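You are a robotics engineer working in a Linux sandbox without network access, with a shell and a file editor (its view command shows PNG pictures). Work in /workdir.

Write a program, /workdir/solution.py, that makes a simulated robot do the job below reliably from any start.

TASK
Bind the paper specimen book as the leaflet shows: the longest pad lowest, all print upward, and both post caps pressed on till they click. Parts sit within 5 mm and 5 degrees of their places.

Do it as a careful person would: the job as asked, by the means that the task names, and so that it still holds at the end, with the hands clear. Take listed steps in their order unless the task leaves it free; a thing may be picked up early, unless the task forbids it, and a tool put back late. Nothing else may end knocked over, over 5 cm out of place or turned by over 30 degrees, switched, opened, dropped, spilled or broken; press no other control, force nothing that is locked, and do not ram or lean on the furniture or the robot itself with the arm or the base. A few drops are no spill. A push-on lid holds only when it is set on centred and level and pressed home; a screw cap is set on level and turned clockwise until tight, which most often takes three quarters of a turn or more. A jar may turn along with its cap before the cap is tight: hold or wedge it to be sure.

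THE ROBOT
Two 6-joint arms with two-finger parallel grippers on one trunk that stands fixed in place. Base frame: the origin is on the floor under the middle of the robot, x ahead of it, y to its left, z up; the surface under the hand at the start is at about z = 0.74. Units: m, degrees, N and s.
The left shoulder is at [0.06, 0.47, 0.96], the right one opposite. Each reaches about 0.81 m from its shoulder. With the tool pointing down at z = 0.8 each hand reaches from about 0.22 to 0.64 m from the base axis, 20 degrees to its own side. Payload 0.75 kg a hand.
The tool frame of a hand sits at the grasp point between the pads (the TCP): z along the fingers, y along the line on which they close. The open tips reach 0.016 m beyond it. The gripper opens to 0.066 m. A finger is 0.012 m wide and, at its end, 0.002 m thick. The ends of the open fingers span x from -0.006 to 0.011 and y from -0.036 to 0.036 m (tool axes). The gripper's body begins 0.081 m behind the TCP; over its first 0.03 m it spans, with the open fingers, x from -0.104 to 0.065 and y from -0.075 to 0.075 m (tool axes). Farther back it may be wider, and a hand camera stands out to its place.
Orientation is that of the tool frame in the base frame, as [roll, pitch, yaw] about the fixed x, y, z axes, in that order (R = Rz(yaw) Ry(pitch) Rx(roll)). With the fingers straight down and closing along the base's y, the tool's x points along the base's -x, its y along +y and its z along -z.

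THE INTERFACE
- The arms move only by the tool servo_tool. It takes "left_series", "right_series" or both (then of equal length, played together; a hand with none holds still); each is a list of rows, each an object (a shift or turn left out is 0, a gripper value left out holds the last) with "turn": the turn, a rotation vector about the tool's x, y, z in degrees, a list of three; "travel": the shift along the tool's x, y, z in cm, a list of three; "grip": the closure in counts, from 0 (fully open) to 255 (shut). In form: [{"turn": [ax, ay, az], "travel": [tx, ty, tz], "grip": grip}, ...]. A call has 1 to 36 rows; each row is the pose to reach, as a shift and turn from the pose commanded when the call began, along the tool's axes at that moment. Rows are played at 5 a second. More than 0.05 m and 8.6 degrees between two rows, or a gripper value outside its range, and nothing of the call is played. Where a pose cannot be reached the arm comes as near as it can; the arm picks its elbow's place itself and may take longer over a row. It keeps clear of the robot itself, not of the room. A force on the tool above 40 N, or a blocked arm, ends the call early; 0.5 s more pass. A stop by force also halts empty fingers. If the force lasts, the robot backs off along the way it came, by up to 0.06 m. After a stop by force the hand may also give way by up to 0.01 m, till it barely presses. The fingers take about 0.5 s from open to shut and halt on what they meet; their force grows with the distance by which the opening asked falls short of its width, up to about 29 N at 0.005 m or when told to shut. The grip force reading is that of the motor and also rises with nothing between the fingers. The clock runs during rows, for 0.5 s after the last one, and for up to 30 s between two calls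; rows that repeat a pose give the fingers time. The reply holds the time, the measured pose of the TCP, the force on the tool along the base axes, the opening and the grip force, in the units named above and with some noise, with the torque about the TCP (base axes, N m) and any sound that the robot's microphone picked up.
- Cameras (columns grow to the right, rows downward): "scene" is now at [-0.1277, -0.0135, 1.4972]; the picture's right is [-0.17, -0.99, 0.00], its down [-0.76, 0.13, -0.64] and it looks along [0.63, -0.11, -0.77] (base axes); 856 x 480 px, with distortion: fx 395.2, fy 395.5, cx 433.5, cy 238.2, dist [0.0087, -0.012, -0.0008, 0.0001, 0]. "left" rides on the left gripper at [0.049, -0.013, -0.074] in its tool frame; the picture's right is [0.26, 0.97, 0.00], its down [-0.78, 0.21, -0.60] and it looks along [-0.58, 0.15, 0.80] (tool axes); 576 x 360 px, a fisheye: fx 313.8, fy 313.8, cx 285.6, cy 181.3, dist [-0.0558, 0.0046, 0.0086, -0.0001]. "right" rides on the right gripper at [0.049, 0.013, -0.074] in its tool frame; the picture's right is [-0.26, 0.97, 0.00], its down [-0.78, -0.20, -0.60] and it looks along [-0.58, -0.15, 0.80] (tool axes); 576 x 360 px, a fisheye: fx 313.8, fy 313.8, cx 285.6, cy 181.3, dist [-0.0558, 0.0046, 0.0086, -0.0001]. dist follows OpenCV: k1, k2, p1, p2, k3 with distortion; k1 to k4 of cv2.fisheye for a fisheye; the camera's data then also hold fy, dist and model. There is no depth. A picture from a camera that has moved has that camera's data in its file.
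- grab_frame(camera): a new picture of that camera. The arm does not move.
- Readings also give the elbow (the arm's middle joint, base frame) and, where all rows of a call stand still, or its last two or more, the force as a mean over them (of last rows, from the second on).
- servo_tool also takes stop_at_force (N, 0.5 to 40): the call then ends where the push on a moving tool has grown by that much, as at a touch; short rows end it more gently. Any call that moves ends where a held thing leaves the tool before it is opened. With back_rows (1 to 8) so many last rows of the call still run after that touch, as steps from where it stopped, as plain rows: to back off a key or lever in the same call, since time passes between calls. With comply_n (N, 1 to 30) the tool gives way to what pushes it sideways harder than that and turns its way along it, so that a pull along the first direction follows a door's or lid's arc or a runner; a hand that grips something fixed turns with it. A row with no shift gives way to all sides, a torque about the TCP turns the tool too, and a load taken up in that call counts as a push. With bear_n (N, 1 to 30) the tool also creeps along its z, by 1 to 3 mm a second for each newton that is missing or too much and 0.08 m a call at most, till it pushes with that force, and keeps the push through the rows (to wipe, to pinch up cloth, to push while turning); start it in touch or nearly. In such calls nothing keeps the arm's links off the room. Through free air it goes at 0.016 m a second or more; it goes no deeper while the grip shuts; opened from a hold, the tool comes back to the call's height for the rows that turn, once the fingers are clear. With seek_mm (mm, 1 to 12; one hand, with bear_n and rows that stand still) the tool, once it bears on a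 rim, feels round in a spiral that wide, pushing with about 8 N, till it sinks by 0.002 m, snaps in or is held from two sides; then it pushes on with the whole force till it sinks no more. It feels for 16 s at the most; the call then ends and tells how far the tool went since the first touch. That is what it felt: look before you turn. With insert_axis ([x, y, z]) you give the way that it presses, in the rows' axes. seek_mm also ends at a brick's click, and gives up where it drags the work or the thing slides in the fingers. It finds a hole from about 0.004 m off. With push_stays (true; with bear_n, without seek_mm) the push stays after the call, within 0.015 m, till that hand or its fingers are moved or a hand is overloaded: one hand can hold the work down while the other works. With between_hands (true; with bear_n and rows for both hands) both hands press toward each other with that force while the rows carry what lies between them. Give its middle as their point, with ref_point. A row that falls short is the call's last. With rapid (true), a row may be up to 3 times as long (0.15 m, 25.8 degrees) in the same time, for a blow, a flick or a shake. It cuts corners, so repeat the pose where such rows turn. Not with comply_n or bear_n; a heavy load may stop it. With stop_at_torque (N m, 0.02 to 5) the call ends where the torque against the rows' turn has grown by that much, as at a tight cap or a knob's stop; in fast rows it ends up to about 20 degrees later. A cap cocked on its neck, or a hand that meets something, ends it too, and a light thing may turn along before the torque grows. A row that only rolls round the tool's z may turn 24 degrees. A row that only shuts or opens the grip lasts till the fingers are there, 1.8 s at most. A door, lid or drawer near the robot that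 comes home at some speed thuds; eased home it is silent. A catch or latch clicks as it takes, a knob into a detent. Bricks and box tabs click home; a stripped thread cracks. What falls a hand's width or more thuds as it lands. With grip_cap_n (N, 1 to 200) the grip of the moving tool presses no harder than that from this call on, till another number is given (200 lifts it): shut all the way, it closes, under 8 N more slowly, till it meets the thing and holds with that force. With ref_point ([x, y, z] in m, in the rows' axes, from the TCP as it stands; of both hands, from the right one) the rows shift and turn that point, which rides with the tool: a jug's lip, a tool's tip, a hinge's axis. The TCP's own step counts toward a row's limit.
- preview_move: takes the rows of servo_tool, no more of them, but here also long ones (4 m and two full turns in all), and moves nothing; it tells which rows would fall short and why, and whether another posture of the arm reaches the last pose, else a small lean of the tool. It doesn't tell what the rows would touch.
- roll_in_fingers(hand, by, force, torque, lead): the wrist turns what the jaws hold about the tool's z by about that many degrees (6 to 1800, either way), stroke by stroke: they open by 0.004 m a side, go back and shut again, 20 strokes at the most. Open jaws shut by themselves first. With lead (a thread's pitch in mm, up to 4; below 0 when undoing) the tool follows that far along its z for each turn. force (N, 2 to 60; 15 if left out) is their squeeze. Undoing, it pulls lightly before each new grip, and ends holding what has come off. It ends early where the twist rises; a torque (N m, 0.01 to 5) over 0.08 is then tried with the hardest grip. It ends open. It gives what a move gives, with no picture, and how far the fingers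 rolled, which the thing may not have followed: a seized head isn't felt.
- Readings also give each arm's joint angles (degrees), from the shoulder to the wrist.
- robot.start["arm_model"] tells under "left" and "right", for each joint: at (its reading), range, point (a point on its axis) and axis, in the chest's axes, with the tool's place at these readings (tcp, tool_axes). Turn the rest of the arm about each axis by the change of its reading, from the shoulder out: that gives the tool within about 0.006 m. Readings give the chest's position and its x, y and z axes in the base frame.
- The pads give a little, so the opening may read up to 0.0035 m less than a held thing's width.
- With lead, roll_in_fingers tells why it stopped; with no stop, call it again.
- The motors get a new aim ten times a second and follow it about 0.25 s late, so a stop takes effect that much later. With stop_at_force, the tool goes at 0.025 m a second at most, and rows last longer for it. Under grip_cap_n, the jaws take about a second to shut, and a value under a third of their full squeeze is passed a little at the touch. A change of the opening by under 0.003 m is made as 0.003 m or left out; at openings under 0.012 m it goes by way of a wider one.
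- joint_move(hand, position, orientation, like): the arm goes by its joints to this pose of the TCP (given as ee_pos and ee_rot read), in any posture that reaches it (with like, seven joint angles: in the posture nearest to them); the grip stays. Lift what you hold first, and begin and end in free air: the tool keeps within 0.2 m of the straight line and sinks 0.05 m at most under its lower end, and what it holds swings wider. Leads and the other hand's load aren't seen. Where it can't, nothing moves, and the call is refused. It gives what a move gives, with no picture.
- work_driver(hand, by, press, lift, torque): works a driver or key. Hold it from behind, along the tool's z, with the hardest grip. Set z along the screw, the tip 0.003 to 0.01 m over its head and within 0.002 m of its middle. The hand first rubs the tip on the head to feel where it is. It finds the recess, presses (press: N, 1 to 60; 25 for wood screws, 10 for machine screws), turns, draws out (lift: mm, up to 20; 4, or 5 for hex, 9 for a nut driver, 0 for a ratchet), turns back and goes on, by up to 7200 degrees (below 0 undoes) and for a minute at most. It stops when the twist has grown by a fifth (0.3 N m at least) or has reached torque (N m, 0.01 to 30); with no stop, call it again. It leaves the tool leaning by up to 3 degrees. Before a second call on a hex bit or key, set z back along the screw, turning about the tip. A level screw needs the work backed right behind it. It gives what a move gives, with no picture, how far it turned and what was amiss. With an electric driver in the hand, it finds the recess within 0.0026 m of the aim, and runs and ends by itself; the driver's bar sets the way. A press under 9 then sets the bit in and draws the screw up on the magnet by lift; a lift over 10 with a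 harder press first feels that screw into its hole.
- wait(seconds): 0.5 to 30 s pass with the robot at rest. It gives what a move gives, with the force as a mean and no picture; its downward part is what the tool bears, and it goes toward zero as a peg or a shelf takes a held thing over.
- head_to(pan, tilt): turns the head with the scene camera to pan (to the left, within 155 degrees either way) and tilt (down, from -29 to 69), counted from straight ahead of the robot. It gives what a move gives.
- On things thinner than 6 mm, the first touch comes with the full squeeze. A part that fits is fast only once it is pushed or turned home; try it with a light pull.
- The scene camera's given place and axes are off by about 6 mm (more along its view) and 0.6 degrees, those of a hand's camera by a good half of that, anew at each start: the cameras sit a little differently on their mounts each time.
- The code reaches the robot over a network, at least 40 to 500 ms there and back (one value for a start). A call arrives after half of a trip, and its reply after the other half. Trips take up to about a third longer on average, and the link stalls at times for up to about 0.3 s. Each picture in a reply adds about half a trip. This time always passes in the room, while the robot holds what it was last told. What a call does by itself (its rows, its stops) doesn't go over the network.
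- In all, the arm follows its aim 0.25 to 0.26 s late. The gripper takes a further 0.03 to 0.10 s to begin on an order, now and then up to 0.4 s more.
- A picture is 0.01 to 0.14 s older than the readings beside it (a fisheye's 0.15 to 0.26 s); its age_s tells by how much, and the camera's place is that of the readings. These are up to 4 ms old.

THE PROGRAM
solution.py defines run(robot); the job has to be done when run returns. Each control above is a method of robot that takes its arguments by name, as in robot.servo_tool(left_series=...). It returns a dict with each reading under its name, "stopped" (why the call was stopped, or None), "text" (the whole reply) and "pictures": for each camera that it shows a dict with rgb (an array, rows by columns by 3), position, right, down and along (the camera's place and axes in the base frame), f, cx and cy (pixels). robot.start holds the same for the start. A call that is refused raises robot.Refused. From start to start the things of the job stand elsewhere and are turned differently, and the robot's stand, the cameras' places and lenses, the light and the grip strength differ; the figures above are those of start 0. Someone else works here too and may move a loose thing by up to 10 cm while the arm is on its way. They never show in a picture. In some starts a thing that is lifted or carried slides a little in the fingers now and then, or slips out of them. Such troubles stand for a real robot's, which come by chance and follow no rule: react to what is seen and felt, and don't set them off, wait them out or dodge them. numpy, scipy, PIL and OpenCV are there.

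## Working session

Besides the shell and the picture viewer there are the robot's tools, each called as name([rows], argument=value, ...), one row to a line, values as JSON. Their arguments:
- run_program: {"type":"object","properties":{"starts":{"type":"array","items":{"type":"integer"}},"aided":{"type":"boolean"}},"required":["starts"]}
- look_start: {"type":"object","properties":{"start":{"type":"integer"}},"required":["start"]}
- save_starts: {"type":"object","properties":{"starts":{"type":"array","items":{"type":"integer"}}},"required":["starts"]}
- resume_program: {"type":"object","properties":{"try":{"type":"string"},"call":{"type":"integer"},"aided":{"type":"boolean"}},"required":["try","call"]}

Start 0 reads:
clock: 0.0
left_ee_pos: [0.3497, 0.0527, 0.9588]
left_ee_rot: [179.3, -0.5, 179.9]
left_contact_force: [-0.8, 0.9, 0.1]
left_wrist_torque: [-0.03, 0.04, 0.01]
left_opening: 0.066
left_finger_force: 0.1
left_joint angles: [55.2, 32.6, 0.0, 61.6, 0.0, 86.7, 55.1]
left_elbow: [0.181, 0.2961, 1.1811]
right_ee_pos: [0.4466, -0.3569, 0.997]
right_ee_rot: [-179.7, -0.7, -180.0]
right_contact_force: [0.0, 1.0, 0.9]
right_wrist_torque: [-0.01, -0.01, 0.02]
right_opening: 0.066
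right_finger_force: 0.0
right_joint angles: [16.4, 9.8, 0.0, 89.6, -0.1, 81.4, 16.3]
right_elbow: [0.1649, -0.4391, 1.246]
chest position: [-0.0, -0.0, 0.9601]
chest axes: [[1.0, 0.0, 0.0], [0.0, 1.0, 0.0], [0.0, 0.0, 1.0]]
head pan, tilt: [-9.7, 50.3]
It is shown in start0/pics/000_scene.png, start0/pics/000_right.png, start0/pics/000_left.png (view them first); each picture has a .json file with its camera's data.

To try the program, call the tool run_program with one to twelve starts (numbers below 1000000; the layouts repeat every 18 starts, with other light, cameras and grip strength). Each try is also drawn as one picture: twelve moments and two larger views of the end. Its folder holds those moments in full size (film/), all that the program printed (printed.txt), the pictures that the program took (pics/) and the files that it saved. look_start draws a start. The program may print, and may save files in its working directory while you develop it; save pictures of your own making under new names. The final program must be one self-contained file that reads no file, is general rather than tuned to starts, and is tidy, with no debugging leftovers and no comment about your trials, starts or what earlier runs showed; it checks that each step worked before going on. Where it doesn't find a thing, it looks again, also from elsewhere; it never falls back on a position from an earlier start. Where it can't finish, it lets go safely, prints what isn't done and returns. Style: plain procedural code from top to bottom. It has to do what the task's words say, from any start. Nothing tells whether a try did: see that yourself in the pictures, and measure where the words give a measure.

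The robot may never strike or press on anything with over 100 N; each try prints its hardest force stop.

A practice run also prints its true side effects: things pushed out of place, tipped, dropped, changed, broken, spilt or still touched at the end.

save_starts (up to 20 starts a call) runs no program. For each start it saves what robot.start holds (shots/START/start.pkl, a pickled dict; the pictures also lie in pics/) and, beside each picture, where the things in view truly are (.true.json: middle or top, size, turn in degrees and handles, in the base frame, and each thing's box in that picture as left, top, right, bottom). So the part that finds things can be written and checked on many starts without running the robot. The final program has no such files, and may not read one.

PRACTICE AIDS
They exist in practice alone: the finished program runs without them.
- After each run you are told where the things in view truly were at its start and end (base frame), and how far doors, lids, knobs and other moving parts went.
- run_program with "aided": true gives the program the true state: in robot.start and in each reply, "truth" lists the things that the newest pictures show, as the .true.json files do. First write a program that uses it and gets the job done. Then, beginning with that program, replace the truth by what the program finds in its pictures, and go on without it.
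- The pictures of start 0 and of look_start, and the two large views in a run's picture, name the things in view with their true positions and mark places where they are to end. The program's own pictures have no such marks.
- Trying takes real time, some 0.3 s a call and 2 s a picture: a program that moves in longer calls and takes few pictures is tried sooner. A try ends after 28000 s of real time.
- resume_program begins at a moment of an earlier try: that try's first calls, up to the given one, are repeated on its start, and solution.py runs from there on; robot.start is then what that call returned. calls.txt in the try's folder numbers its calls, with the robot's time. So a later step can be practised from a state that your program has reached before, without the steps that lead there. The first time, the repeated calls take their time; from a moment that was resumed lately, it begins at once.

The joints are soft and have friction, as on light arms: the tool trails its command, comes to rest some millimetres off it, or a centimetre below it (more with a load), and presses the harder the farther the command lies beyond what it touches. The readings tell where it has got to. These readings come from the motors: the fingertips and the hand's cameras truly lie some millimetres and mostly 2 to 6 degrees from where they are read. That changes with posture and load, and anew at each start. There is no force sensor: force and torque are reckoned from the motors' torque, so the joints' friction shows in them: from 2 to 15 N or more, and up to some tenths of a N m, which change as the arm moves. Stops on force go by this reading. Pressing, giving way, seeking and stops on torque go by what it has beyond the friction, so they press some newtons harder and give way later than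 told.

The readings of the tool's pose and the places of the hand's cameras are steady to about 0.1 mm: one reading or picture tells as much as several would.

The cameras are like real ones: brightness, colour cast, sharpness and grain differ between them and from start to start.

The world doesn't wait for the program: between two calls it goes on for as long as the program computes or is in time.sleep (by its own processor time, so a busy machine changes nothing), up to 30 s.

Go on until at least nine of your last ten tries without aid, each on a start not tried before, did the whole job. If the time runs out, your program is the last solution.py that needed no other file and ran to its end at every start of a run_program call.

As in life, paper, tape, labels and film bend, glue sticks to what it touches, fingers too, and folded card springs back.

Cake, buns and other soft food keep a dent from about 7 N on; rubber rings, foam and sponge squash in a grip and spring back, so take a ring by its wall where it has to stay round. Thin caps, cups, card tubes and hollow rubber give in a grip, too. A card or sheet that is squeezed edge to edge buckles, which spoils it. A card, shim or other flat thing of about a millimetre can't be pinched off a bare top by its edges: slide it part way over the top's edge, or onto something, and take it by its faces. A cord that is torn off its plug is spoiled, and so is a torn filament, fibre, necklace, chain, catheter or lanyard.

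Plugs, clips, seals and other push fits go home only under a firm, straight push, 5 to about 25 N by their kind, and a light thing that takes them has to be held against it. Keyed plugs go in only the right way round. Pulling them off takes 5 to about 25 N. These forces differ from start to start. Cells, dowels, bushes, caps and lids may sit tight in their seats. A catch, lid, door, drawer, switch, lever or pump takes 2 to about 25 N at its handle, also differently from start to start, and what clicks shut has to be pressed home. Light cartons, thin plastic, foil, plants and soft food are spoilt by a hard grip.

```bash
cd /workdir; ls -laR . | head -50; cat start0/pics/*.json; nproc; free -g; python3 -c "import cv2,scipy,numpy;print(cv2.__version__,scipy.__version__,numpy.__version__)"; pip list 2>/dev/null
```

```text
.:
total 16
drwxr-xr-x  4 agent agent 4096 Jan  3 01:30 .
drwxr-xr-x 22 root  root  4096 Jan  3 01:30 ..
drwxr-xr-x  2 agent agent 4096 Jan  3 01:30 pics
drwxr-xr-x  3 agent agent 4096 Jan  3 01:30 start0

./pics:
total 8
drwxr-xr-x 2 agent agent 4096 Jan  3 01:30 .
drwxr-xr-x 4 agent agent 4096 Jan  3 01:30 ..

./start0:
total 12
drwxr-xr-x 3 agent agent 4096 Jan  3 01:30 .
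drwxr-xr-x 4 agent agent 4096 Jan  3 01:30 ..
drwxr-xr-x 2 agent agent 4096 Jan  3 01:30 pics

./start0/pics:
total 992
drwxr-xr-x 2 agent agent   4096 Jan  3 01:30 .
drwxr-xr-x 3 agent agent   4096 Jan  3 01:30 ..
-rw-r--r-- 1 agent agent    271 Jan  1  1970 000_left.json
-rw-r--r-- 1 agent agent 258239 Jan  1  1970 000_left.png
-rw-r--r-- 1 agent agent    275 Jan  1  1970 000_right.json
-rw-r--r-- 1 agent agent 243416 Jan  1  1970 000_right.png
-rw-r--r-- 1 agent agent    279 Jan  1  1970 000_scene.json
-rw-r--r-- 1 agent agent 487306 Jan  1  1970 000_scene.png
{"position": [0.3009, 0.038, 1.0327], "right": [-0.255, 0.9669, 0.0137], "down": [0.7805, 0.1974, 0.5931], "along": [0.5709, 0.1619, -0.805], "f": 313.8, "cx": 285.6, "cy": 181.3, "fy": 313.8, "dist": [-0.0558, 0.0046, 0.0086, -0.0001], "model": "fisheye", "age_s": 0.24}{"position": [0.3986, -0.3432, 1.0719], "right": [0.2545, 0.967, -0.009], "down": [0.7827, -0.2005, 0.5892], "along": [0.568, -0.1569, -0.8079], "f": 313.8, "cx": 285.6, "cy": 181.3, "fy": 313.8, "dist": [-0.0558, 0.0046, 0.0086, -0.0001], "model": "fisheye", "age_s": 0.232}{"position": [-0.1277, -0.0135, 1.4972], "right": [-0.1689, -0.9856, 0.0], "down": [-0.7585, 0.1299, -0.6386], "along": [0.6294, -0.1078, -0.7695], "f": 395.2, "cx": 433.5, "cy": 238.2, "fy": 395.5, "dist": [0.0087, -0.012, -0.0008, 0.0001, 0], "model": "radial", "age_s": 0.029}2
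               total        used        free      shared  buff/cache   available
Mem:               3           0           3           0           0           3
Swap:              0           0           0
4.12.0 1.16.1 2.3.5
```

View /workdir/start0/pics/000_scene.png

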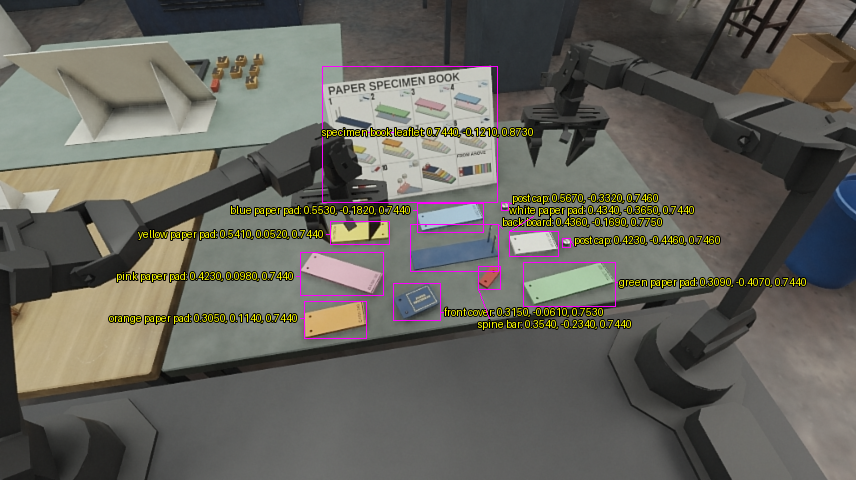

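View /workdir/start0/pics/000_right.png

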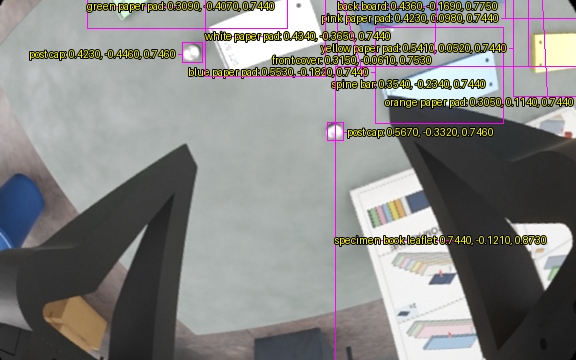

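View /workdir/start0/pics/000_left.png

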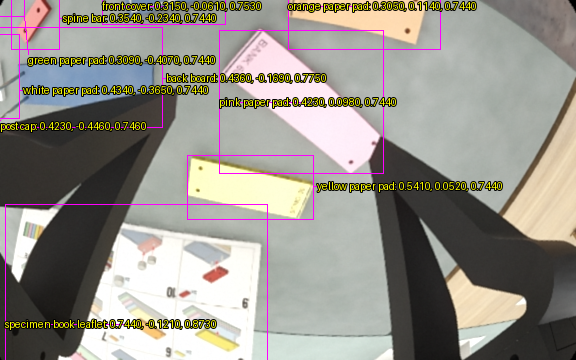

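save_starts(starts=[0,1,2,3,4,5,6,7,8,9,10,11,12,13,14,15,16,17])

```text
shots/0: start.pkl, pics/000_scene.true.json, pics/000_right.true.json, pics/000_left.true.json
shots/1: start.pkl, pics/000_scene.true.json, pics/000_right.true.json, pics/000_left.true.json
shots/2: start.pkl, pics/000_scene.true.json, pics/000_right.true.json, pics/000_left.true.json
shots/3: start.pkl, pics/000_scene.true.json, pics/000_right.true.json, pics/000_left.true.json
shots/4: start.pkl, pics/000_scene.true.json, pics/000_right.true.json, pics/000_left.true.json
shots/5: start.pkl, pics/000_scene.true.json, pics/000_right.true.json, pics/000_left.true.json
shots/6: start.pkl, pics/000_scene.true.json, pics/000_right.true.json, pics/000_left.true.json
shots/7: start.pkl, pics/000_scene.true.json, pics/000_right.true.json, pics/000_left.true.json
shots/8: start.pkl, pics/000_scene.true.json, pics/000_right.true.json, pics/000_left.true.json
shots/9: start.pkl, pics/000_scene.true.json, pics/000_right.true.json, pics/000_left.true.json
shots/10: start.pkl, pics/000_scene.true.json, pics/000_right.true.json, pics/000_left.true.json
shots/11: start.pkl, pics/000_scene.true.json, pics/000_right.true.json, pics/000_left.true.json
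shots/12: start.pkl, pics/000_scene.true.json, pics/000_right.true.json, pics/000_left.true.json
shots/13: start.pkl, pics/000_scene.true.json, pics/000_right.true.json, pics/000_left.true.json
shots/14: start.pkl, pics/000_scene.true.json, pics/000_right.true.json, pics/000_left.true.json
shots/15: start.pkl, pics/000_scene.true.json, pics/000_right.true.json, pics/000_left.true.json
shots/16: start.pkl, pics/000_scene.true.json, pics/000_right.true.json, pics/000_left.true.json
shots/17: start.pkl, pics/000_scene.true.json, pics/000_right.true.json, pics/000_left.true.json
```

look_start(start=1)

```text
clock: 0.0
left_ee_pos: [0.3476, 0.2328, 1.0156]
left_ee_rot: [179.5, -0.5, 179.9]
left_contact_force: [-0.1, 0.1, -0.1]
left_wrist_torque: [0.0, 0.03, 0.0]
left_opening: 0.0659
left_finger_force: 0.0
left_joint angles: [39.5, 3.5, 0.0, 94.2, 0.0, 83.0, 39.4]
left_elbow: [0.12, 0.42, 1.256]
right_ee_pos: [0.2847, -0.0559, 1.057]
right_ee_rot: [-179.2, -0.4, -179.9]
right_contact_force: [0.3, 1.7, 0.1]
right_wrist_torque: [-0.04, 0.08, 0.01]
right_opening: 0.0659
right_finger_force: 0.0
right_joint angles: [61.5, 24.4, 0.0, 56.4, 0.0, 100.1, 61.4]
right_elbow: [0.145, -0.314, 1.2091]
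chest position: [0.0001, 0.0001, 0.9601]
chest axes: [[1.0, 0.0, 0.0], [0.0, 1.0, 0.0], [0.0, 0.0, 1.0]]
head pan, tilt: [-2.7, 47.6]
pictures: runs/002_start1/pics/000_scene.png, runs/002_start1/pics/000_right.png, runs/002_start1/pics/000_left.png
```

```bash
cd /workdir; cat shots/0/pics/000_scene.true.json; echo; python3 -c "
import pickle
d=pickle.load(open('shots/0/start.pkl','rb'))
for k,v in d.items():
    if k=='pictures':
        for c,p in v.items(): print(c,{a:(b if a!='rgb' else b.shape) for a,b in p.items()})
    else: print(k,repr(v))
"; ls shots/0/pics
```

```text
{"time_s": 0.0, "things": [{"name": "back board", "centre": [0.436, -0.169, 0.775], "size": [0.204, 0.056, 0.07], "yaw": 92.0, "tilt": 0, "foot_top_z": [0.74, 0.81], "box": [410, 224, 498, 271]}, {"name": "green paper pad", "centre": [0.309, -0.407, 0.744], "size": [0.2, 0.056, 0.008], "yaw": -83.0, "tilt": 0, "foot_top_z": [0.74, 0.748], "box": [523, 262, 615, 306]}, {"name": "pink paper pad", "centre": [0.423, 0.098, 0.744], "size": [0.181, 0.056, 0.008], "yaw": -119.0, "tilt": 0, "foot_top_z": [0.74, 0.748], "box": [300, 252, 383, 295]}, {"name": "blue paper pad", "centre": [0.553, -0.182, 0.744], "size": [0.162, 0.056, 0.008], "yaw": -85.0, "tilt": 0, "foot_top_z": [0.74, 0.748], "box": [417, 203, 483, 232]}, {"name": "yellow paper pad", "centre": [0.541, 0.052, 0.744], "size": [0.143, 0.056, 0.008], "yaw": 86.0, "tilt": 0, "foot_top_z": [0.74, 0.748], "box": [330, 221, 389, 244]}, {"name": "orange paper pad", "centre": [0.305, 0.114, 0.744], "size": [0.124, 0.056, 0.008], "yaw": -86.0, "tilt": 0, "foot_top_z": [0.74, 0.748], "box": [304, 301, 366, 338]}, {"name": "white paper pad", "centre": [0.434, -0.365, 0.744], "size": [0.105, 0.056, 0.008], "yaw": -91.0, "tilt": 0, "foot_top_z": [0.74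, 0.748], "box": [509, 231, 558, 256]}, {"name": "front cover", "centre": [0.315, -0.061, 0.753], "size": [0.086, 0.056, 0.003], "yaw": -72.0, "tilt": 0, "foot_top_z": [0.752, 0.755], "box": [393, 283, 440, 320]}, {"name": "spine bar", "centre": [0.354, -0.234, 0.744], "size": [0.024, 0.056, 0.008], "yaw": -137.0, "tilt": 0, "foot_top_z": [0.74, 0.748], "box": [478, 266, 500, 289]}, {"name": "post cap", "centre": [0.423, -0.446, 0.746], "size": [0.018, 0.018, 0.012], "yaw": -64.0, "tilt": 0, "foot_top_z": [0.74, 0.752], "box": [562, 238, 570, 247]}, {"name": "post cap", "centre": [0.567, -0.332, 0.746], "size": [0.018, 0.018, 0.012], "yaw": -6.0, "tilt": 0, "foot_top_z": [0.74, 0.752], "box": [501, 202, 508, 210]}, {"name": "specimen book leaflet", "centre": [0.744, -0.121, 0.873], "size": [0.42, 0.193, 0.265], "yaw": -87.0, "tilt": 0, "foot_top_z": [0.74, 1.005], "box": [322, 66, 497, 202]}]}
stopped None
text 'clock: 0.0\nleft_ee_pos: [0.3497, 0.0527, 0.9588]\nleft_ee_rot: [179.3, -0.5, 179.9]\nleft_contact_force: [-0.8, 0.9, 0.1]\nleft_wrist_torque: [-0.03, 0.04, 0.01]\nleft_opening: 0.066\nleft_finger_force: 0.1\nleft_joint angles: [55.2, 32.6, 0.0, 61.6, 0.0, 86.7, 55.1]\nleft_elbow: [0.181, 0.2961, 1.1811]\nright_ee_pos: [0.4466, -0.3569, 0.997]\nright_ee_rot: [-179.7, -0.7, -180.0]\nright_contact_force: [0.0, 1.0, 0.9]\nright_wrist_torque: [-0.01, -0.01, 0.02]\nright_opening: 0.066\nright_finger_force: 0.0\nright_joint angles: [16.4, 9.8, 0.0, 89.6, -0.1, 81.4, 16.3]\nright_elbow: [0.1649, -0.4391, 1.246]\nchest position: [-0.0, -0.0, 0.9601]\nchest axes: [[1.0, 0.0, 0.0], [0.0, 1.0, 0.0], [0.0, 0.0, 1.0]]\nhead pan, tilt: [-9.7, 50.3]'
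clock 0.0
left_ee_pos [0.3497, 0.0527, 0.9588]
left_ee_rot [179.3, -0.5, 179.9]
left_contact_force [-0.8, 0.9, 0.1]
left_wrist_torque [-0.03, 0.04, 0.01]
left_opening 0.066
left_finger_force 0.1
left_joint angles [55.2, 32.6, 0.0, 61.6, 0.0, 86.7, 55.1]
left_elbow [0.181, 0.2961, 1.1811]
right_ee_pos [0.4466, -0.3569, 0.997]
right_ee_rot [-179.7, -0.7, -180.0]
right_contact_force [0.0, 1.0, 0.9]
right_wrist_torque [-0.01, -0.01, 0.02]
right_opening 0.066
right_finger_force 0.0
right_joint angles [16.4, 9.8, 0.0, 89.6, -0.1, 81.4, 16.3]
right_elbow [0.1649, -0.4391, 1.246]
chest position [-0.0, -0.0, 0.9601]
chest axes [[1.0, 0.0, 0.0], [0.0, 1.0, 0.0], [0.0, 0.0, 1.0]]
head pan, tilt [-9.7, 50.3]
scene {'position': array([-0.1277, -0.0135,  1.4972]), 'right': array([-0.1689, -0.9856,  0.    ]), 'down': array([-0.7585,  0.1299, -0.6386]), 'along': array([ 0.6294, -0.1078, -0.7695]), 'f': 395.2, 'cx': 433.5, 'cy': 238.2, 'fy': 395.5, 'dist': array([ 0.0087, -0.012 , -0.0008,  0.0001,  0.    ]), 'model': 'radial', 'age_s': 0.029, 'rgb': (480, 856, 3)}
right {'position': array([ 0.3986, -0.3432,  1.0719]), 'right': array([ 0.2545,  0.967 , -0.009 ]), 'down': array([ 0.7827, -0.2005,  0.5892]), 'along': array([ 0.568 , -0.1569, -0.8079]), 'f': 313.8, 'cx': 285.6, 'cy': 181.3, 'fy': 313.8, 'dist': array([-0.0558,  0.0046,  0.0086, -0.0001]), 'model': 'fisheye', 'age_s': 0.232, 'rgb': (360, 576, 3)}
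left {'position': array([0.3009, 0.038 , 1.0327]), 'right': array([-0.255 ,  0.9669,  0.0137]), 'down': array([0.7805, 0.1974, 0.5931]), 'along': array([ 0.5709,  0.1619, -0.805 ]), 'f': 313.8, 'cx': 285.6, 'cy': 181.3, 'fy': 313.8, 'dist': array([-0.0558,  0.0046,  0.0086, -0.0001]), 'model': 'fisheye', 'age_s': 0.24, 'rgb': (360, 576, 3)}
arm_model {'left': {'at': [55.22, 32.58, 0.0, 61.64, 0.02, 86.65, 55.07], 'range': [[-175.0, 175.0], [-104.0, 70.0], [0.0, 0.0], [2.0, 178.0], [-175.0, 175.0], [-105.0, 126.0], [-175.0, 175.0]], 'point': [[0.06, 0.47, -0.048], [0.06, 0.47, 0.0], [0.06, 0.47, 0.0], [0.1808, 0.2961, 0.2207], [0.2946, 0.1323, 0.206], [0.3514, 0.0504, 0.1987], [0.3505, 0.0517, 0.0939]], 'axis': [[0.0, 0.0, -1.0], [0.8213, 0.5705, 0.0], [0.0, 0.0, 0.0], [0.8213, 0.5705, 0.0], [-0.5689, 0.8191, 0.0736], [0.8213, 0.5705, -0.0004], [0.009, -0.0123, 0.9999]], 'slides': [False, False, False, False, False, False, False], 'tcp': [0.3497, 0.0528, -0.0011], 'tool_axes': [[-1.0, 0.0018, 0.0083], [0.0019, 0.9999, 0.0122], [-0.0082, 0.0123, -0.9999]]}, 'right': {'at': [16.37, 9.77, 0.0, 89.6, -0.11, 81.43, 16.3], 'range': [[-175.0, 175.0], [-104.0, 70.0], [0.0, 0.0], [2.0, 178.0], [-175.0, 175.0], [-105.0, 126.0], [-175.0, 175.0]], 'point': [[0.06, -0.47, -0.0481], [0.06, -0.47, 0.0], [0.06, -0.47, 0.0], [0.1651, -0.4391, 0.2855], [0.3545, -0.3835, 0.253], [0.4491, -0.3557, 0.2367], [0.4478, -0.3563, 0.132]], 'axis': [[0.0, 0.0, 1.0], [-0.2818, 0.9595, 0.0], [0.0, 0.0, 0.0], [-0.2818, 0.9595, 0.0], [0.9467, 0.278, -0.1628], [-0.2821, 0.9594, -0.0019], [-0.0128, -0.0058, -0.9999]], 'slides': [False, False, False, False, False, False, False], 'tcp': [0.4467, -0.3569, 0.037], 'tool_axes': [[-0.9999, -0.0006, 0.012], [-0.0007, 1.0, -0.0058], [-0.012, -0.0058, -0.9999]]}}
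000_left.json
000_left.png
000_left.true.json
000_right.json
000_right.png
000_right.true.json
000_scene.json
000_scene.png
000_scene.true.json
```

View /workdir/runs/002_start1/pics/000_scene.png

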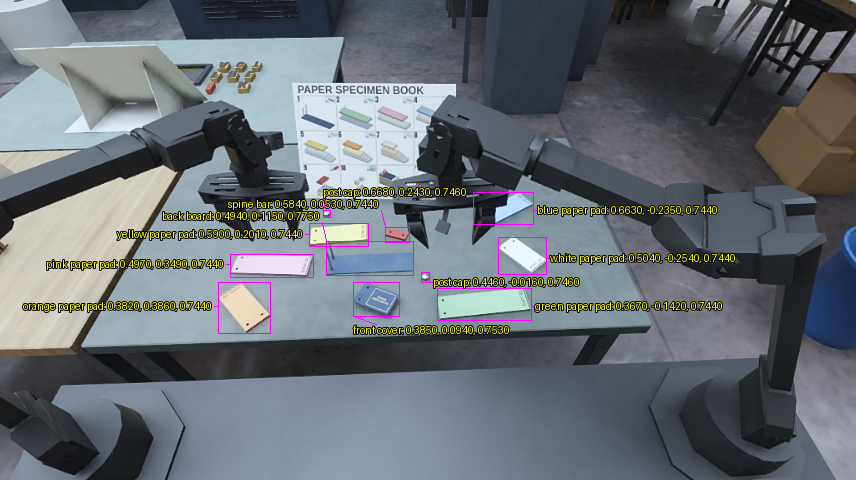

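```bash
cd /workdir; python3 -c "
import json,pickle
for s in range(18):
    d=pickle.load(open(f'shots/{s}/start.pkl','rb'))
    print('---',s,d['left_ee_pos'],d['right_ee_pos'],d['head pan, tilt'],d['pictures']['scene']['position'],d['pictures']['scene']['f'])
    for t in json.load(open(f'shots/{s}/pics/000_scene.true.json'))['things']:
        print('  ',t['name'],t['centre'],t['size'],t['yaw'],t['tilt'],t['foot_top_z'], {k:v for k,v in t.items() if k not in ('name','centre','size','yaw','tilt','foot_top_z','box')} or '')
"
python3 -c "
import cv2,numpy as np
for g in range(3):
    ims=[cv2.imread(f'/workdir/shots/{s}/pics/000_scene.png') for s in range(g*6,g*6+6)]
    cv2.imwrite(f'/workdir/m{g}.png',np.vstack([np.hstack(ims[i:i+2]) for i in (0,2,4)]))
"
```

```text
--- 0 [0.3497, 0.0527, 0.9588] [0.4466, -0.3569, 0.997] [-9.7, 50.3] [-0.1277 -0.0135  1.4972] 395.2
   back board [0.436, -0.169, 0.775] [0.204, 0.056, 0.07] 92.0 0 [0.74, 0.81] 
   green paper pad [0.309, -0.407, 0.744] [0.2, 0.056, 0.008] -83.0 0 [0.74, 0.748] 
   pink paper pad [0.423, 0.098, 0.744] [0.181, 0.056, 0.008] -119.0 0 [0.74, 0.748] 
   blue paper pad [0.553, -0.182, 0.744] [0.162, 0.056, 0.008] -85.0 0 [0.74, 0.748] 
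   yellow paper pad [0.541, 0.052, 0.744] [0.143, 0.056, 0.008] 86.0 0 [0.74, 0.748] 
   orange paper pad [0.305, 0.114, 0.744] [0.124, 0.056, 0.008] -86.0 0 [0.74, 0.748] 
   white paper pad [0.434, -0.365, 0.744] [0.105, 0.056, 0.008] -91.0 0 [0.74, 0.748] 
   front cover [0.315, -0.061, 0.753] [0.086, 0.056, 0.003] -72.0 0 [0.752, 0.755] 
   spine bar [0.354, -0.234, 0.744] [0.024, 0.056, 0.008] -137.0 0 [0.74, 0.748] 
   post cap [0.423, -0.446, 0.746] [0.018, 0.018, 0.012] -64.0 0 [0.74, 0.752] 
   post cap [0.567, -0.332, 0.746] [0.018, 0.018, 0.012] -6.0 0 [0.74, 0.752] 
   specimen book leaflet [0.744, -0.121, 0.873] [0.42, 0.193, 0.265] -87.0 0 [0.74, 1.005] 
--- 1 [0.3476, 0.2328, 1.0156] [0.2847, -0.0559, 1.057] [-2.7, 47.6] [-0.1241 -0.0038  1.5011] 399.0
   back board [0.494, 0.115, 0.775] [0.204, 0.056, 0.07] -89.0 0 [0.74, 0.81] 
   green paper pad [0.367, -0.142, 0.744] [0.2, 0.056, 0.008] -86.0 0 [0.74, 0.748] 
   pink paper pad [0.497, 0.349, 0.744] [0.181, 0.056, 0.008] -95.0 0 [0.74, 0.748] 
   blue paper pad [0.663, -0.235, 0.744] [0.162, 0.056, 0.008] -59.0 0 [0.74, 0.748] 
   yellow paper pad [0.59, 0.201, 0.744] [0.143, 0.056, 0.008] -86.0 0 [0.74, 0.748] 
   orange paper pad [0.382, 0.386, 0.744] [0.124, 0.056, 0.008] 44.0 0 [0.74, 0.748] 
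   white paper pad [0.504, -0.254, 0.744] [0.105, 0.056, 0.008] -140.0 0 [0.74, 0.748] 
   front cover [0.385, 0.094, 0.753] [0.086, 0.056, 0.003] -116.0 0 [0.752, 0.755] 
   spine bar [0.584, 0.053, 0.744] [0.024, 0.056, 0.008] 158.0 0 [0.74, 0.748] 
   post cap [0.446, -0.016, 0.746] [0.018, 0.018, 0.012] 13.0 0 [0.74, 0.752] 
   post cap [0.668, 0.243, 0.746] [0.018, 0.018, 0.012] 136.0 0 [0.74, 0.752] 
--- 2 [0.3442, 0.0862, 1.0404] [0.3816, -0.2319, 1.0029] [2.7, 53.2] [-0.1296  0.0037  1.4932] 351.8
   back board [0.611, -0.099, 0.775] [0.204, 0.056, 0.07] 121.0 0 [0.74, 0.81] 
   green paper pad [0.434, -0.287, 0.744] [0.2, 0.056, 0.008] 82.0 0 [0.74, 0.748] 
   pink paper pad [0.542, 0.178, 0.744] [0.181, 0.056, 0.008] -91.0 0 [0.74, 0.748] 
   blue paper pad [0.662, -0.368, 0.744] [0.162, 0.056, 0.008] 86.0 0 [0.74, 0.748] 
   yellow paper pad [0.671, 0.187, 0.744] [0.143, 0.056, 0.008] -144.0 0 [0.74, 0.748] 
   orange paper pad [0.451, 0.201, 0.744] [0.124, 0.056, 0.008] -84.0 0 [0.74, 0.748] 
   white paper pad [0.544, -0.343, 0.744] [0.105, 0.056, 0.008] -66.0 0 [0.74, 0.748] 
   front cover [0.443, -0.063, 0.753] [0.086, 0.056, 0.003] -94.0 0 [0.752, 0.755] 
   spine bar [0.417, 0.052, 0.744] [0.024, 0.056, 0.008] 119.0 0 [0.74, 0.748] 
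   post cap [0.483, -0.148, 0.746] [0.018, 0.018, 0.012] -121.0 0 [0.74, 0.752] 
   post cap [0.384, -0.148, 0.746] [0.018, 0.018, 0.012] -66.0 0 [0.74, 0.752] 
--- 3 [0.3248, 0.3929, 1.0281] [0.2883, 0.0225, 0.9568] [15.6, 48.0] [-0.1273  0.0223  1.5005] 381.4
   back board [0.484, 0.207, 0.775] [0.204, 0.056, 0.07] -90.0 0 [0.74, 0.81] 
   green paper pad [0.348, -0.09, 0.744] [0.2, 0.056, 0.008] -112.0 0 [0.74, 0.748] 
   pink paper pad [0.429, 0.471, 0.744] [0.181, 0.056, 0.008] -89.0 0 [0.74, 0.748] 
   blue paper pad [0.469, 0.002, 0.744] [0.162, 0.056, 0.008] 100.0 0 [0.74, 0.748] 
   yellow paper pad [0.554, 0.487, 0.744] [0.143, 0.056, 0.008] -85.0 0 [0.74, 0.748] 
   orange paper pad [0.325, 0.508, 0.744] [0.124, 0.056, 0.008] -55.0 0 [0.74, 0.748] 
   white paper pad [0.334, 0.109, 0.744] [0.105, 0.056, 0.008] 93.0 0 [0.74, 0.748] 
   front cover [0.32, 0.28, 0.753] [0.086, 0.056, 0.003] -77.0 0 [0.752, 0.755] 
   spine bar [0.529, -0.166, 0.744] [0.024, 0.056, 0.008] -157.0 0 [0.74, 0.748] 
   post cap [0.556, 0.232, 0.746] [0.018, 0.018, 0.012] 90.0 0 [0.74, 0.752] 
   post cap [0.389, 0.193, 0.746] [0.018, 0.018, 0.012] -7.0 0 [0.74, 0.752] 
--- 4 [0.2891, -0.0194, 0.9582] [0.398, -0.4307, 1.0757] [-30.2, 59.7] [-0.1465 -0.0351  1.4849] 371.6
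   back board [0.47, -0.252, 0.775] [0.204, 0.056, 0.07] 19.0 0 [0.74, 0.81] 
   green paper pad [0.314, -0.567, 0.744] [0.2, 0.056, 0.008] 13.0 0 [0.74, 0.748] 
   pink paper pad [0.411, 0.032, 0.744] [0.181, 0.056, 0.008] -98.0 0 [0.74, 0.748] 
   blue paper pad [0.581, -0.489, 0.744] [0.162, 0.056, 0.008] -176.0 0 [0.74, 0.748] 
   yellow paper pad [0.539, 0.127, 0.744] [0.143, 0.056, 0.008] -102.0 0 [0.74, 0.748] 
   orange paper pad [0.288, 0.029, 0.744] [0.124, 0.056, 0.008] 46.0 0 [0.74, 0.748] 
   white paper pad [0.292, -0.43, 0.744] [0.105, 0.056, 0.008] -45.0 0 [0.74, 0.748] 
   front cover [0.306, -0.178, 0.753] [0.086, 0.056, 0.003] -86.0 0 [0.752, 0.755] 
   spine bar [0.42, -0.378, 0.744] [0.024, 0.056, 0.008] 30.0 0 [0.74, 0.748] 
   post cap [0.286, -0.261, 0.746] [0.018, 0.018, 0.012] 77.0 0 [0.74, 0.752] 
   post cap [0.465, -0.091, 0.746] [0.018, 0.018, 0.012] -10.0 0 [0.74, 0.752] 
--- 5 [0.3499, 0.0551, 0.9998] [0.3662, -0.2674, 1.068] [-15.8, 61.3] [-0.1416 -0.0185  1.4829] 330.0
   back board [0.535, -0.193, 0.775] [0.204, 0.056, 0.07] 102.0 0 [0.74, 0.81] 
   green paper pad [0.338, -0.432, 0.744] [0.2, 0.056, 0.008] -116.0 0 [0.74, 0.748] 
   pink paper pad [0.399, 0.039, 0.744] [0.181, 0.056, 0.008] -93.0 0 [0.74, 0.748] 
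   blue paper pad [0.551, -0.537, 0.744] [0.162, 0.056, 0.008] -71.0 0 [0.74, 0.748] 
   yellow paper pad [0.524, 0.064, 0.744] [0.143, 0.056, 0.008] 157.0 0 [0.74, 0.748] 
   orange paper pad [0.272, 0.001, 0.744] [0.124, 0.056, 0.008] -35.0 0 [0.74, 0.748] 
   white paper pad [0.431, -0.181, 0.744] [0.105, 0.056, 0.008] -92.0 0 [0.74, 0.748] 
   front cover [0.256, -0.206, 0.753] [0.086, 0.056, 0.003] -97.0 0 [0.752, 0.755] 
   spine bar [0.341, -0.274, 0.744] [0.024, 0.056, 0.008] 104.0 0 [0.74, 0.748] 
   post cap [0.318, -0.227, 0.746] [0.018, 0.018, 0.012] -111.0 0 [0.74, 0.752] 
   post cap [0.328, -0.164, 0.746] [0.018, 0.018, 0.012] -18.0 0 [0.74, 0.752] 
   specimen book leaflet [0.714, -0.157, 0.873] [0.42, 0.193, 0.265] -90.0 0 [0.74, 1.005] 
--- 6 [0.363, 0.4496, 1.003] [0.29, -0.0133, 1.0514] [31.9, 66.4] [-0.155   0.0324  1.4771] 348.8
   back board [0.401, 0.119, 0.775] [0.204, 0.056, 0.07] -78.0 0 [0.74, 0.81] 
   green paper pad [0.294, -0.052, 0.744] [0.2, 0.056, 0.008] -87.0 0 [0.74, 0.748] 
   pink paper pad [0.387, 0.387, 0.744] [0.181, 0.056, 0.008] -88.0 0 [0.74, 0.748] 
   blue paper pad [0.47, -0.139, 0.744] [0.162, 0.056, 0.008] -87.0 0 [0.74, 0.748] 
   yellow paper pad [0.477, 0.323, 0.744] [0.143, 0.056, 0.008] -90.0 0 [0.74, 0.748] 
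   orange paper pad [0.27, 0.51, 0.744] [0.124, 0.056, 0.008] -79.0 0 [0.74, 0.748] 
   white paper pad [0.39, -0.075, 0.744] [0.105, 0.056, 0.008] -87.0 0 [0.74, 0.748] 
   front cover [0.279, 0.205, 0.753] [0.086, 0.056, 0.003] -86.0 0 [0.752, 0.755] 
   spine bar [0.301, 0.364, 0.744] [0.024, 0.056, 0.008] 133.0 0 [0.74, 0.748] 
   post cap [0.297, -0.229, 0.746] [0.018, 0.018, 0.012] 82.0 0 [0.74, 0.752] 
   post cap [0.488, 0.121, 0.746] [0.018, 0.018, 0.012] -108.0 0 [0.74, 0.752] 
--- 7 [0.3493, 0.2314, 1.0826] [0.2893, -0.0226, 1.0466] [13.7, 47.9] [-0.1265  0.0196  1.5007] 330.9
   back board [0.488, 0.106, 0.775] [0.204, 0.056, 0.07] -86.0 0 [0.74, 0.81] 
   green paper pad [0.336, -0.174, 0.744] [0.2, 0.056, 0.008] -89.0 0 [0.74, 0.748] 
   pink paper pad [0.485, 0.328, 0.744] [0.181, 0.056, 0.008] 82.0 0 [0.74, 0.748] 
   blue paper pad [0.43, -0.256, 0.744] [0.162, 0.056, 0.008] -90.0 0 [0.74, 0.748] 
   yellow paper pad [0.597, 0.258, 0.744] [0.143, 0.056, 0.008] -83.0 0 [0.74, 0.748] 
   orange paper pad [0.335, 0.361, 0.744] [0.124, 0.056, 0.008] -50.0 0 [0.74, 0.748] 
   white paper pad [0.46, -0.075, 0.744] [0.105, 0.056, 0.008] -23.0 0 [0.74, 0.748] 
   front cover [0.326, 0.143, 0.753] [0.086, 0.056, 0.003] -113.0 0 [0.752, 0.755] 
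   spine bar [0.331, -0.011, 0.744] [0.024, 0.056, 0.008] -110.0 0 [0.74, 0.748] 
   post cap [0.575, 0.125, 0.746] [0.018, 0.018, 0.012] 91.0 0 [0.74, 0.752] 
   post cap [0.425, 0.132, 0.746] [0.018, 0.018, 0.012] -29.0 0 [0.74, 0.752] 
--- 8 [0.3536, 0.0011, 0.9576] [0.3883, -0.423, 1.0802] [-11.1, 56.9] [-0.1351 -0.0141  1.4883] 367.5
   back board [0.465, -0.196, 0.775] [0.204, 0.056, 0.07] 94.0 0 [0.74, 0.81] 
   green paper pad [0.279, -0.462, 0.744] [0.2, 0.056, 0.008] 95.0 0 [0.74, 0.748] 
   pink paper pad [0.325, 0.004, 0.744] [0.181, 0.056, 0.008] -170.0 0 [0.74, 0.748] 
   blue paper pad [0.537, -0.464, 0.744] [0.162, 0.056, 0.008] 71.0 0 [0.74, 0.748] 
   yellow paper pad [0.525, 0.118, 0.744] [0.143, 0.056, 0.008] 165.0 0 [0.74, 0.748] 
   orange paper pad [0.339, 0.162, 0.744] [0.124, 0.056, 0.008] 77.0 0 [0.74, 0.748] 
   white paper pad [0.415, -0.456, 0.744] [0.105, 0.056, 0.008] -94.0 0 [0.74, 0.748] 
   front cover [0.337, -0.243, 0.753] [0.086, 0.056, 0.003] -93.0 0 [0.752, 0.755] 
   spine bar [0.25, -0.211, 0.744] [0.024, 0.056, 0.008] -77.0 0 [0.74, 0.748] 
   post cap [0.293, -0.147, 0.746] [0.018, 0.018, 0.012] 103.0 0 [0.74, 0.752] 
   post cap [0.449, -0.333, 0.746] [0.018, 0.018, 0.012] -159.0 0 [0.74, 0.752] 
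--- 9 [0.3899, 0.4087, 1.0217] [0.3502, -0.0486, 0.9583] [2.9, 54.4] [-0.1309  0.0038  1.4916] 340.3
   back board [0.5, 0.173, 0.775] [0.204, 0.056, 0.07] -140.0 0 [0.74, 0.81] 
   green paper pad [0.386, -0.031, 0.744] [0.2, 0.056, 0.008] 7.0 0 [0.74, 0.748] 
   pink paper pad [0.418, 0.437, 0.744] [0.181, 0.056, 0.008] 91.0 0 [0.74, 0.748] 
   blue paper pad [0.561, -0.172, 0.744] [0.162, 0.056, 0.008] 14.0 0 [0.74, 0.748] 
   yellow paper pad [0.538, 0.441, 0.744] [0.143, 0.056, 0.008] -48.0 0 [0.74, 0.748] 
   orange paper pad [0.312, 0.411, 0.744] [0.124, 0.056, 0.008] -81.0 0 [0.74, 0.748] 
   white paper pad [0.332, 0.068, 0.744] [0.105, 0.056, 0.008] -2.0 0 [0.74, 0.748] 
   front cover [0.33, 0.21, 0.753] [0.086, 0.056, 0.003] -123.0 0 [0.752, 0.755] 
   spine bar [0.334, -0.129, 0.744] [0.024, 0.056, 0.008] 173.0 0 [0.74, 0.748] 
   post cap [0.421, -0.196, 0.746] [0.018, 0.018, 0.012] 160.0 0 [0.74, 0.752] 
   post cap [0.53, 0.035, 0.746] [0.018, 0.018, 0.012] -173.0 0 [0.74, 0.752] 
   specimen book leaflet [0.721, 0.127, 0.873] [0.42, 0.193, 0.265] -89.0 0 [0.74, 1.005] 
--- 10 [0.3532, 0.2945, 1.0456] [0.3524, -0.0289, 0.9578] [14.8, 55.8] [-0.1349  0.0191  1.4898] 368.6
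   back board [0.444, 0.148, 0.775] [0.204, 0.056, 0.07] -94.0 0 [0.74, 0.81] 
   green paper pad [0.33, -0.041, 0.744] [0.2, 0.056, 0.008] -92.0 0 [0.74, 0.748] 
   pink paper pad [0.484, 0.368, 0.744] [0.181, 0.056, 0.008] -87.0 0 [0.74, 0.748] 
   blue paper pad [0.549, -0.095, 0.744] [0.162, 0.056, 0.008] -107.0 0 [0.74, 0.748] 
   yellow paper pad [0.599, 0.32, 0.744] [0.143, 0.056, 0.008] -88.0 0 [0.74, 0.748] 
   orange paper pad [0.403, 0.402, 0.744] [0.124, 0.056, 0.008] -85.0 0 [0.74, 0.748] 
   white paper pad [0.432, -0.071, 0.744] [0.105, 0.056, 0.008] -101.0 0 [0.74, 0.748] 
   front cover [0.355, 0.156, 0.753] [0.086, 0.056, 0.003] -96.0 0 [0.752, 0.755] 
   spine bar [0.33, 0.267, 0.744] [0.024, 0.056, 0.008] 170.0 0 [0.74, 0.748] 
   post cap [0.57, 0.104, 0.746] [0.018, 0.018, 0.012] -73.0 0 [0.74, 0.752] 
   post cap [0.528, 0.069, 0.746] [0.018, 0.018, 0.012] -67.0 0 [0.74, 0.752] 
--- 11 [0.3285, 0.3373, 1.0609] [0.3493, -0.0516, 0.9582] [2.6, 47.9] [-0.1242  0.0037  1.5007] 357.1
   back board [0.481, 0.158, 0.775] [0.204, 0.056, 0.07] -97.0 0 [0.74, 0.81] 
   green paper pad [0.305, -0.169, 0.744] [0.2, 0.056, 0.008] 95.0 0 [0.74, 0.748] 
   pink paper pad [0.443, 0.387, 0.744] [0.181, 0.056, 0.008] -103.0 0 [0.74, 0.748] 
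   blue paper pad [0.523, -0.081, 0.744] [0.162, 0.056, 0.008] -91.0 0 [0.74, 0.748] 
   yellow paper pad [0.591, 0.41, 0.744] [0.143, 0.056, 0.008] -119.0 0 [0.74, 0.748] 
   orange paper pad [0.342, 0.403, 0.744] [0.124, 0.056, 0.008] -92.0 0 [0.74, 0.748] 
   white paper pad [0.511, -0.243, 0.744] [0.105, 0.056, 0.008] 76.0 0 [0.74, 0.748] 
   front cover [0.387, 0.23, 0.753] [0.086, 0.056, 0.003] -82.0 0 [0.752, 0.755] 
   spine bar [0.342, 0.098, 0.744] [0.024, 0.056, 0.008] 123.0 0 [0.74, 0.748] 
   post cap [0.326, 0.241, 0.746] [0.018, 0.018, 0.012] -2.0 0 [0.74, 0.752] 
   post cap [0.409, 0.089, 0.746] [0.018, 0.018, 0.012] 57.0 0 [0.74, 0.752] 
   specimen book leaflet [0.731, 0.106, 0.873] [0.42, 0.193, 0.265] -89.0 0 [0.74, 1.005] 
--- 12 [0.3795, 0.3795, 1.0202] [0.3534, -0.0148, 0.9591] [7.7, 53.1] [-0.1301  0.0103  1.4934] 393.2
   back board [0.553, 0.202, 0.775] [0.204, 0.056, 0.07] -83.0 0 [0.74, 0.81] 
   green paper pad [0.391, -0.018, 0.744] [0.2, 0.056, 0.008] -86.0 0 [0.74, 0.748] 
   pink paper pad [0.433, 0.447, 0.744] [0.181, 0.056, 0.008] -90.0 0 [0.74, 0.748] 
   blue paper pad [0.605, -0.064, 0.744] [0.162, 0.056, 0.008] -116.0 0 [0.74, 0.748] 
   yellow paper pad [0.537, 0.463, 0.744] [0.143, 0.056, 0.008] -68.0 0 [0.74, 0.748] 
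   orange paper pad [0.322, 0.518, 0.744] [0.124, 0.056, 0.008] -81.0 0 [0.74, 0.748] 
   white paper pad [0.48, 0.021, 0.744] [0.105, 0.056, 0.008] -102.0 0 [0.74, 0.748] 
   front cover [0.341, 0.367, 0.753] [0.086, 0.056, 0.003] -88.0 0 [0.752, 0.755] 
   spine bar [0.385, 0.287, 0.744] [0.024, 0.056, 0.008] -74.0 0 [0.74, 0.748] 
   post cap [0.359, 0.157, 0.746] [0.018, 0.018, 0.012] 119.0 0 [0.74, 0.752] 
   post cap [0.32, -0.138, 0.746] [0.018, 0.018, 0.012] -158.0 0 [0.74, 0.752] 
   cover rest [0.341, 0.367, 0.746] [0.064, 0.032, 0.012] -88.0 0 [0.74, 0.752] 
   specimen book leaflet [0.777, 0.312, 0.873] [0.42, 0.193, 0.265] -94.0 0 [0.74, 1.005] 
--- 13 [0.4076, 0.4052, 1.0217] [0.3538, -0.0123, 0.9912] [11.6, 51.3] [-0.1292  0.016   1.4958] 399.6
   back board [0.492, 0.145, 0.775] [0.204, 0.056, 0.07] -87.0 0 [0.74, 0.81] 
   green paper pad [0.349, -0.209, 0.744] [0.2, 0.056, 0.008] -91.0 0 [0.74, 0.748] 
   pink paper pad [0.432, 0.37, 0.744] [0.181, 0.056, 0.008] -93.0 0 [0.74, 0.748] 
   blue paper pad [0.657, -0.201, 0.744] [0.162, 0.056, 0.008] 171.0 0 [0.74, 0.748] 
   yellow paper pad [0.546, 0.374, 0.744] [0.143, 0.056, 0.008] 58.0 0 [0.74, 0.748] 
   orange paper pad [0.314, 0.374, 0.744] [0.124, 0.056, 0.008] -79.0 0 [0.74, 0.748] 
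   white paper pad [0.465, -0.063, 0.744] [0.105, 0.056, 0.008] -105.0 0 [0.74, 0.748] 
   front cover [0.337, 0.143, 0.753] [0.086, 0.056, 0.003] -90.0 0 [0.752, 0.755] 
   spine bar [0.592, 0.058, 0.744] [0.024, 0.056, 0.008] -55.0 0 [0.74, 0.748] 
   post cap [0.545, -0.058, 0.746] [0.018, 0.018, 0.012] -13.0 0 [0.74, 0.752] 
   post cap [0.311, 0.22, 0.746] [0.018, 0.018, 0.012] -123.0 0 [0.74, 0.752] 
   specimen book leaflet [0.761, 0.204, 0.873] [0.42, 0.193, 0.265] -95.0 0 [0.74, 1.005] 
--- 14 [0.3033, 0.3729, 1.0597] [0.2885, 0.0236, 0.9899] [1.8, 62.0] [-0.1399  0.0021  1.4821] 360.8
   back board [0.463, 0.232, 0.775] [0.204, 0.056, 0.07] -9.0 0 [0.74, 0.81] 
   green paper pad [0.389, -0.227, 0.744] [0.2, 0.056, 0.008] 37.0 0 [0.74, 0.748] 
   pink paper pad [0.394, 0.401, 0.744] [0.181, 0.056, 0.008] -94.0 0 [0.74, 0.748] 
   blue paper pad [0.335, 0.011, 0.744] [0.162, 0.056, 0.008] -166.0 0 [0.74, 0.748] 
   yellow paper pad [0.512, 0.418, 0.744] [0.143, 0.056, 0.008] 103.0 0 [0.74, 0.748] 
   orange paper pad [0.271, 0.48, 0.744] [0.124, 0.056, 0.008] -27.0 0 [0.74, 0.748] 
   white paper pad [0.504, 0.094, 0.744] [0.105, 0.056, 0.008] -71.0 0 [0.74, 0.748] 
   front cover [0.303, 0.294, 0.753] [0.086, 0.056, 0.003] -82.0 0 [0.752, 0.755] 
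   spine bar [0.331, 0.12, 0.744] [0.024, 0.056, 0.008] 55.0 0 [0.74, 0.748] 
   post cap [0.407, 0.091, 0.746] [0.018, 0.018, 0.012] 50.0 0 [0.74, 0.752] 
   post cap [0.449, -0.095, 0.746] [0.018, 0.018, 0.012] -173.0 0 [0.74, 0.752] 
--- 15 [0.3468, 0.2343, 1.0687] [0.3462, -0.0744, 0.989] [4.3, 48.9] [-0.1254  0.0062  1.4992] 327.7
   back board [0.439, 0.162, 0.775] [0.204, 0.056, 0.07] -87.0 0 [0.74, 0.81] 
   green paper pad [0.32, -0.195, 0.744] [0.2, 0.056, 0.008] 113.0 0 [0.74, 0.748] 
   pink paper pad [0.282, 0.132, 0.744] [0.181, 0.056, 0.008] -90.0 0 [0.74, 0.748] 
   blue paper pad [0.548, -0.019, 0.744] [0.162, 0.056, 0.008] 107.0 0 [0.74, 0.748] 
   yellow paper pad [0.514, 0.408, 0.744] [0.143, 0.056, 0.008] -147.0 0 [0.74, 0.748] 
   orange paper pad [0.38, 0.411, 0.744] [0.124, 0.056, 0.008] -83.0 0 [0.74, 0.748] 
   white paper pad [0.446, -0.069, 0.744] [0.105, 0.056, 0.008] -98.0 0 [0.74, 0.748] 
   front cover [0.36, 0.23, 0.753] [0.086, 0.056, 0.003] -90.0 0 [0.752, 0.755] 
   spine bar [0.579, 0.162, 0.744] [0.024, 0.056, 0.008] -132.0 0 [0.74, 0.748] 
   post cap [0.299, 0.325, 0.746] [0.018, 0.018, 0.012] -46.0 0 [0.74, 0.752] 
   post cap [0.38, -0.055, 0.746] [0.018, 0.018, 0.012] -102.0 0 [0.74, 0.752] 
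--- 16 [0.3125, 0.1674, 1.088] [0.3239, -0.1429, 1.0177] [10.9, 46.3] [-0.1242  0.016   1.5031] 333.6
   back board [0.577, -0.001, 0.775] [0.204, 0.056, 0.07] -163.0 0 [0.74, 0.81] 
   green paper pad [0.393, -0.184, 0.744] [0.2, 0.056, 0.008] 84.0 0 [0.74, 0.748] 
   pink paper pad [0.488, 0.174, 0.744] [0.181, 0.056, 0.008] -94.0 0 [0.74, 0.748] 
   blue paper pad [0.61, -0.349, 0.744] [0.162, 0.056, 0.008] -10.0 0 [0.74, 0.748] 
   yellow paper pad [0.637, 0.178, 0.744] [0.143, 0.056, 0.008] -95.0 0 [0.74, 0.748] 
   orange paper pad [0.396, 0.334, 0.744] [0.124, 0.056, 0.008] 18.0 0 [0.74, 0.748] 
   white paper pad [0.591, -0.224, 0.744] [0.105, 0.056, 0.008] -68.0 0 [0.74, 0.748] 
   front cover [0.403, 0.077, 0.753] [0.086, 0.056, 0.003] -99.0 0 [0.752, 0.755] 
   spine bar [0.357, -0.026, 0.744] [0.024, 0.056, 0.008] -74.0 0 [0.74, 0.748] 
   post cap [0.489, -0.119, 0.746] [0.018, 0.018, 0.012] 139.0 0 [0.74, 0.752] 
   post cap [0.446, -0.005, 0.746] [0.018, 0.018, 0.012] 86.0 0 [0.74, 0.752] 
--- 17 [0.3264, 0.1388, 1.0549] [0.3428, -0.0893, 1.0268] [0.9, 54.4] [-1.3090e-01  1.2000e-03  1.4916e+00] 332.9
   back board [0.599, 0.091, 0.775] [0.204, 0.056, 0.07] 153.0 0 [0.74, 0.81] 
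   green paper pad [0.354, -0.176, 0.744] [0.2, 0.056, 0.008] -91.0 0 [0.74, 0.748] 
   pink paper pad [0.496, 0.299, 0.744] [0.181, 0.056, 0.008] -100.0 0 [0.74, 0.748] 
   blue paper pad [0.66, -0.308, 0.744] [0.162, 0.056, 0.008] -173.0 0 [0.74, 0.748] 
   yellow paper pad [0.616, 0.261, 0.744] [0.143, 0.056, 0.008] -59.0 0 [0.74, 0.748] 
   orange paper pad [0.371, 0.344, 0.744] [0.124, 0.056, 0.008] -171.0 0 [0.74, 0.748] 
   white paper pad [0.543, -0.158, 0.744] [0.105, 0.056, 0.008] -63.0 0 [0.74, 0.748] 
   front cover [0.406, 0.123, 0.753] [0.086, 0.056, 0.003] -84.0 0 [0.752, 0.755] 
   spine bar [0.423, -0.002, 0.744] [0.024, 0.056, 0.008] -69.0 0 [0.74, 0.748] 
   post cap [0.608, -0.05, 0.746] [0.018, 0.018, 0.012] -32.0 0 [0.74, 0.752] 
   post cap [0.444, -0.224, 0.746] [0.018, 0.018, 0.012] -83.0 0 [0.74, 0.752] 
```

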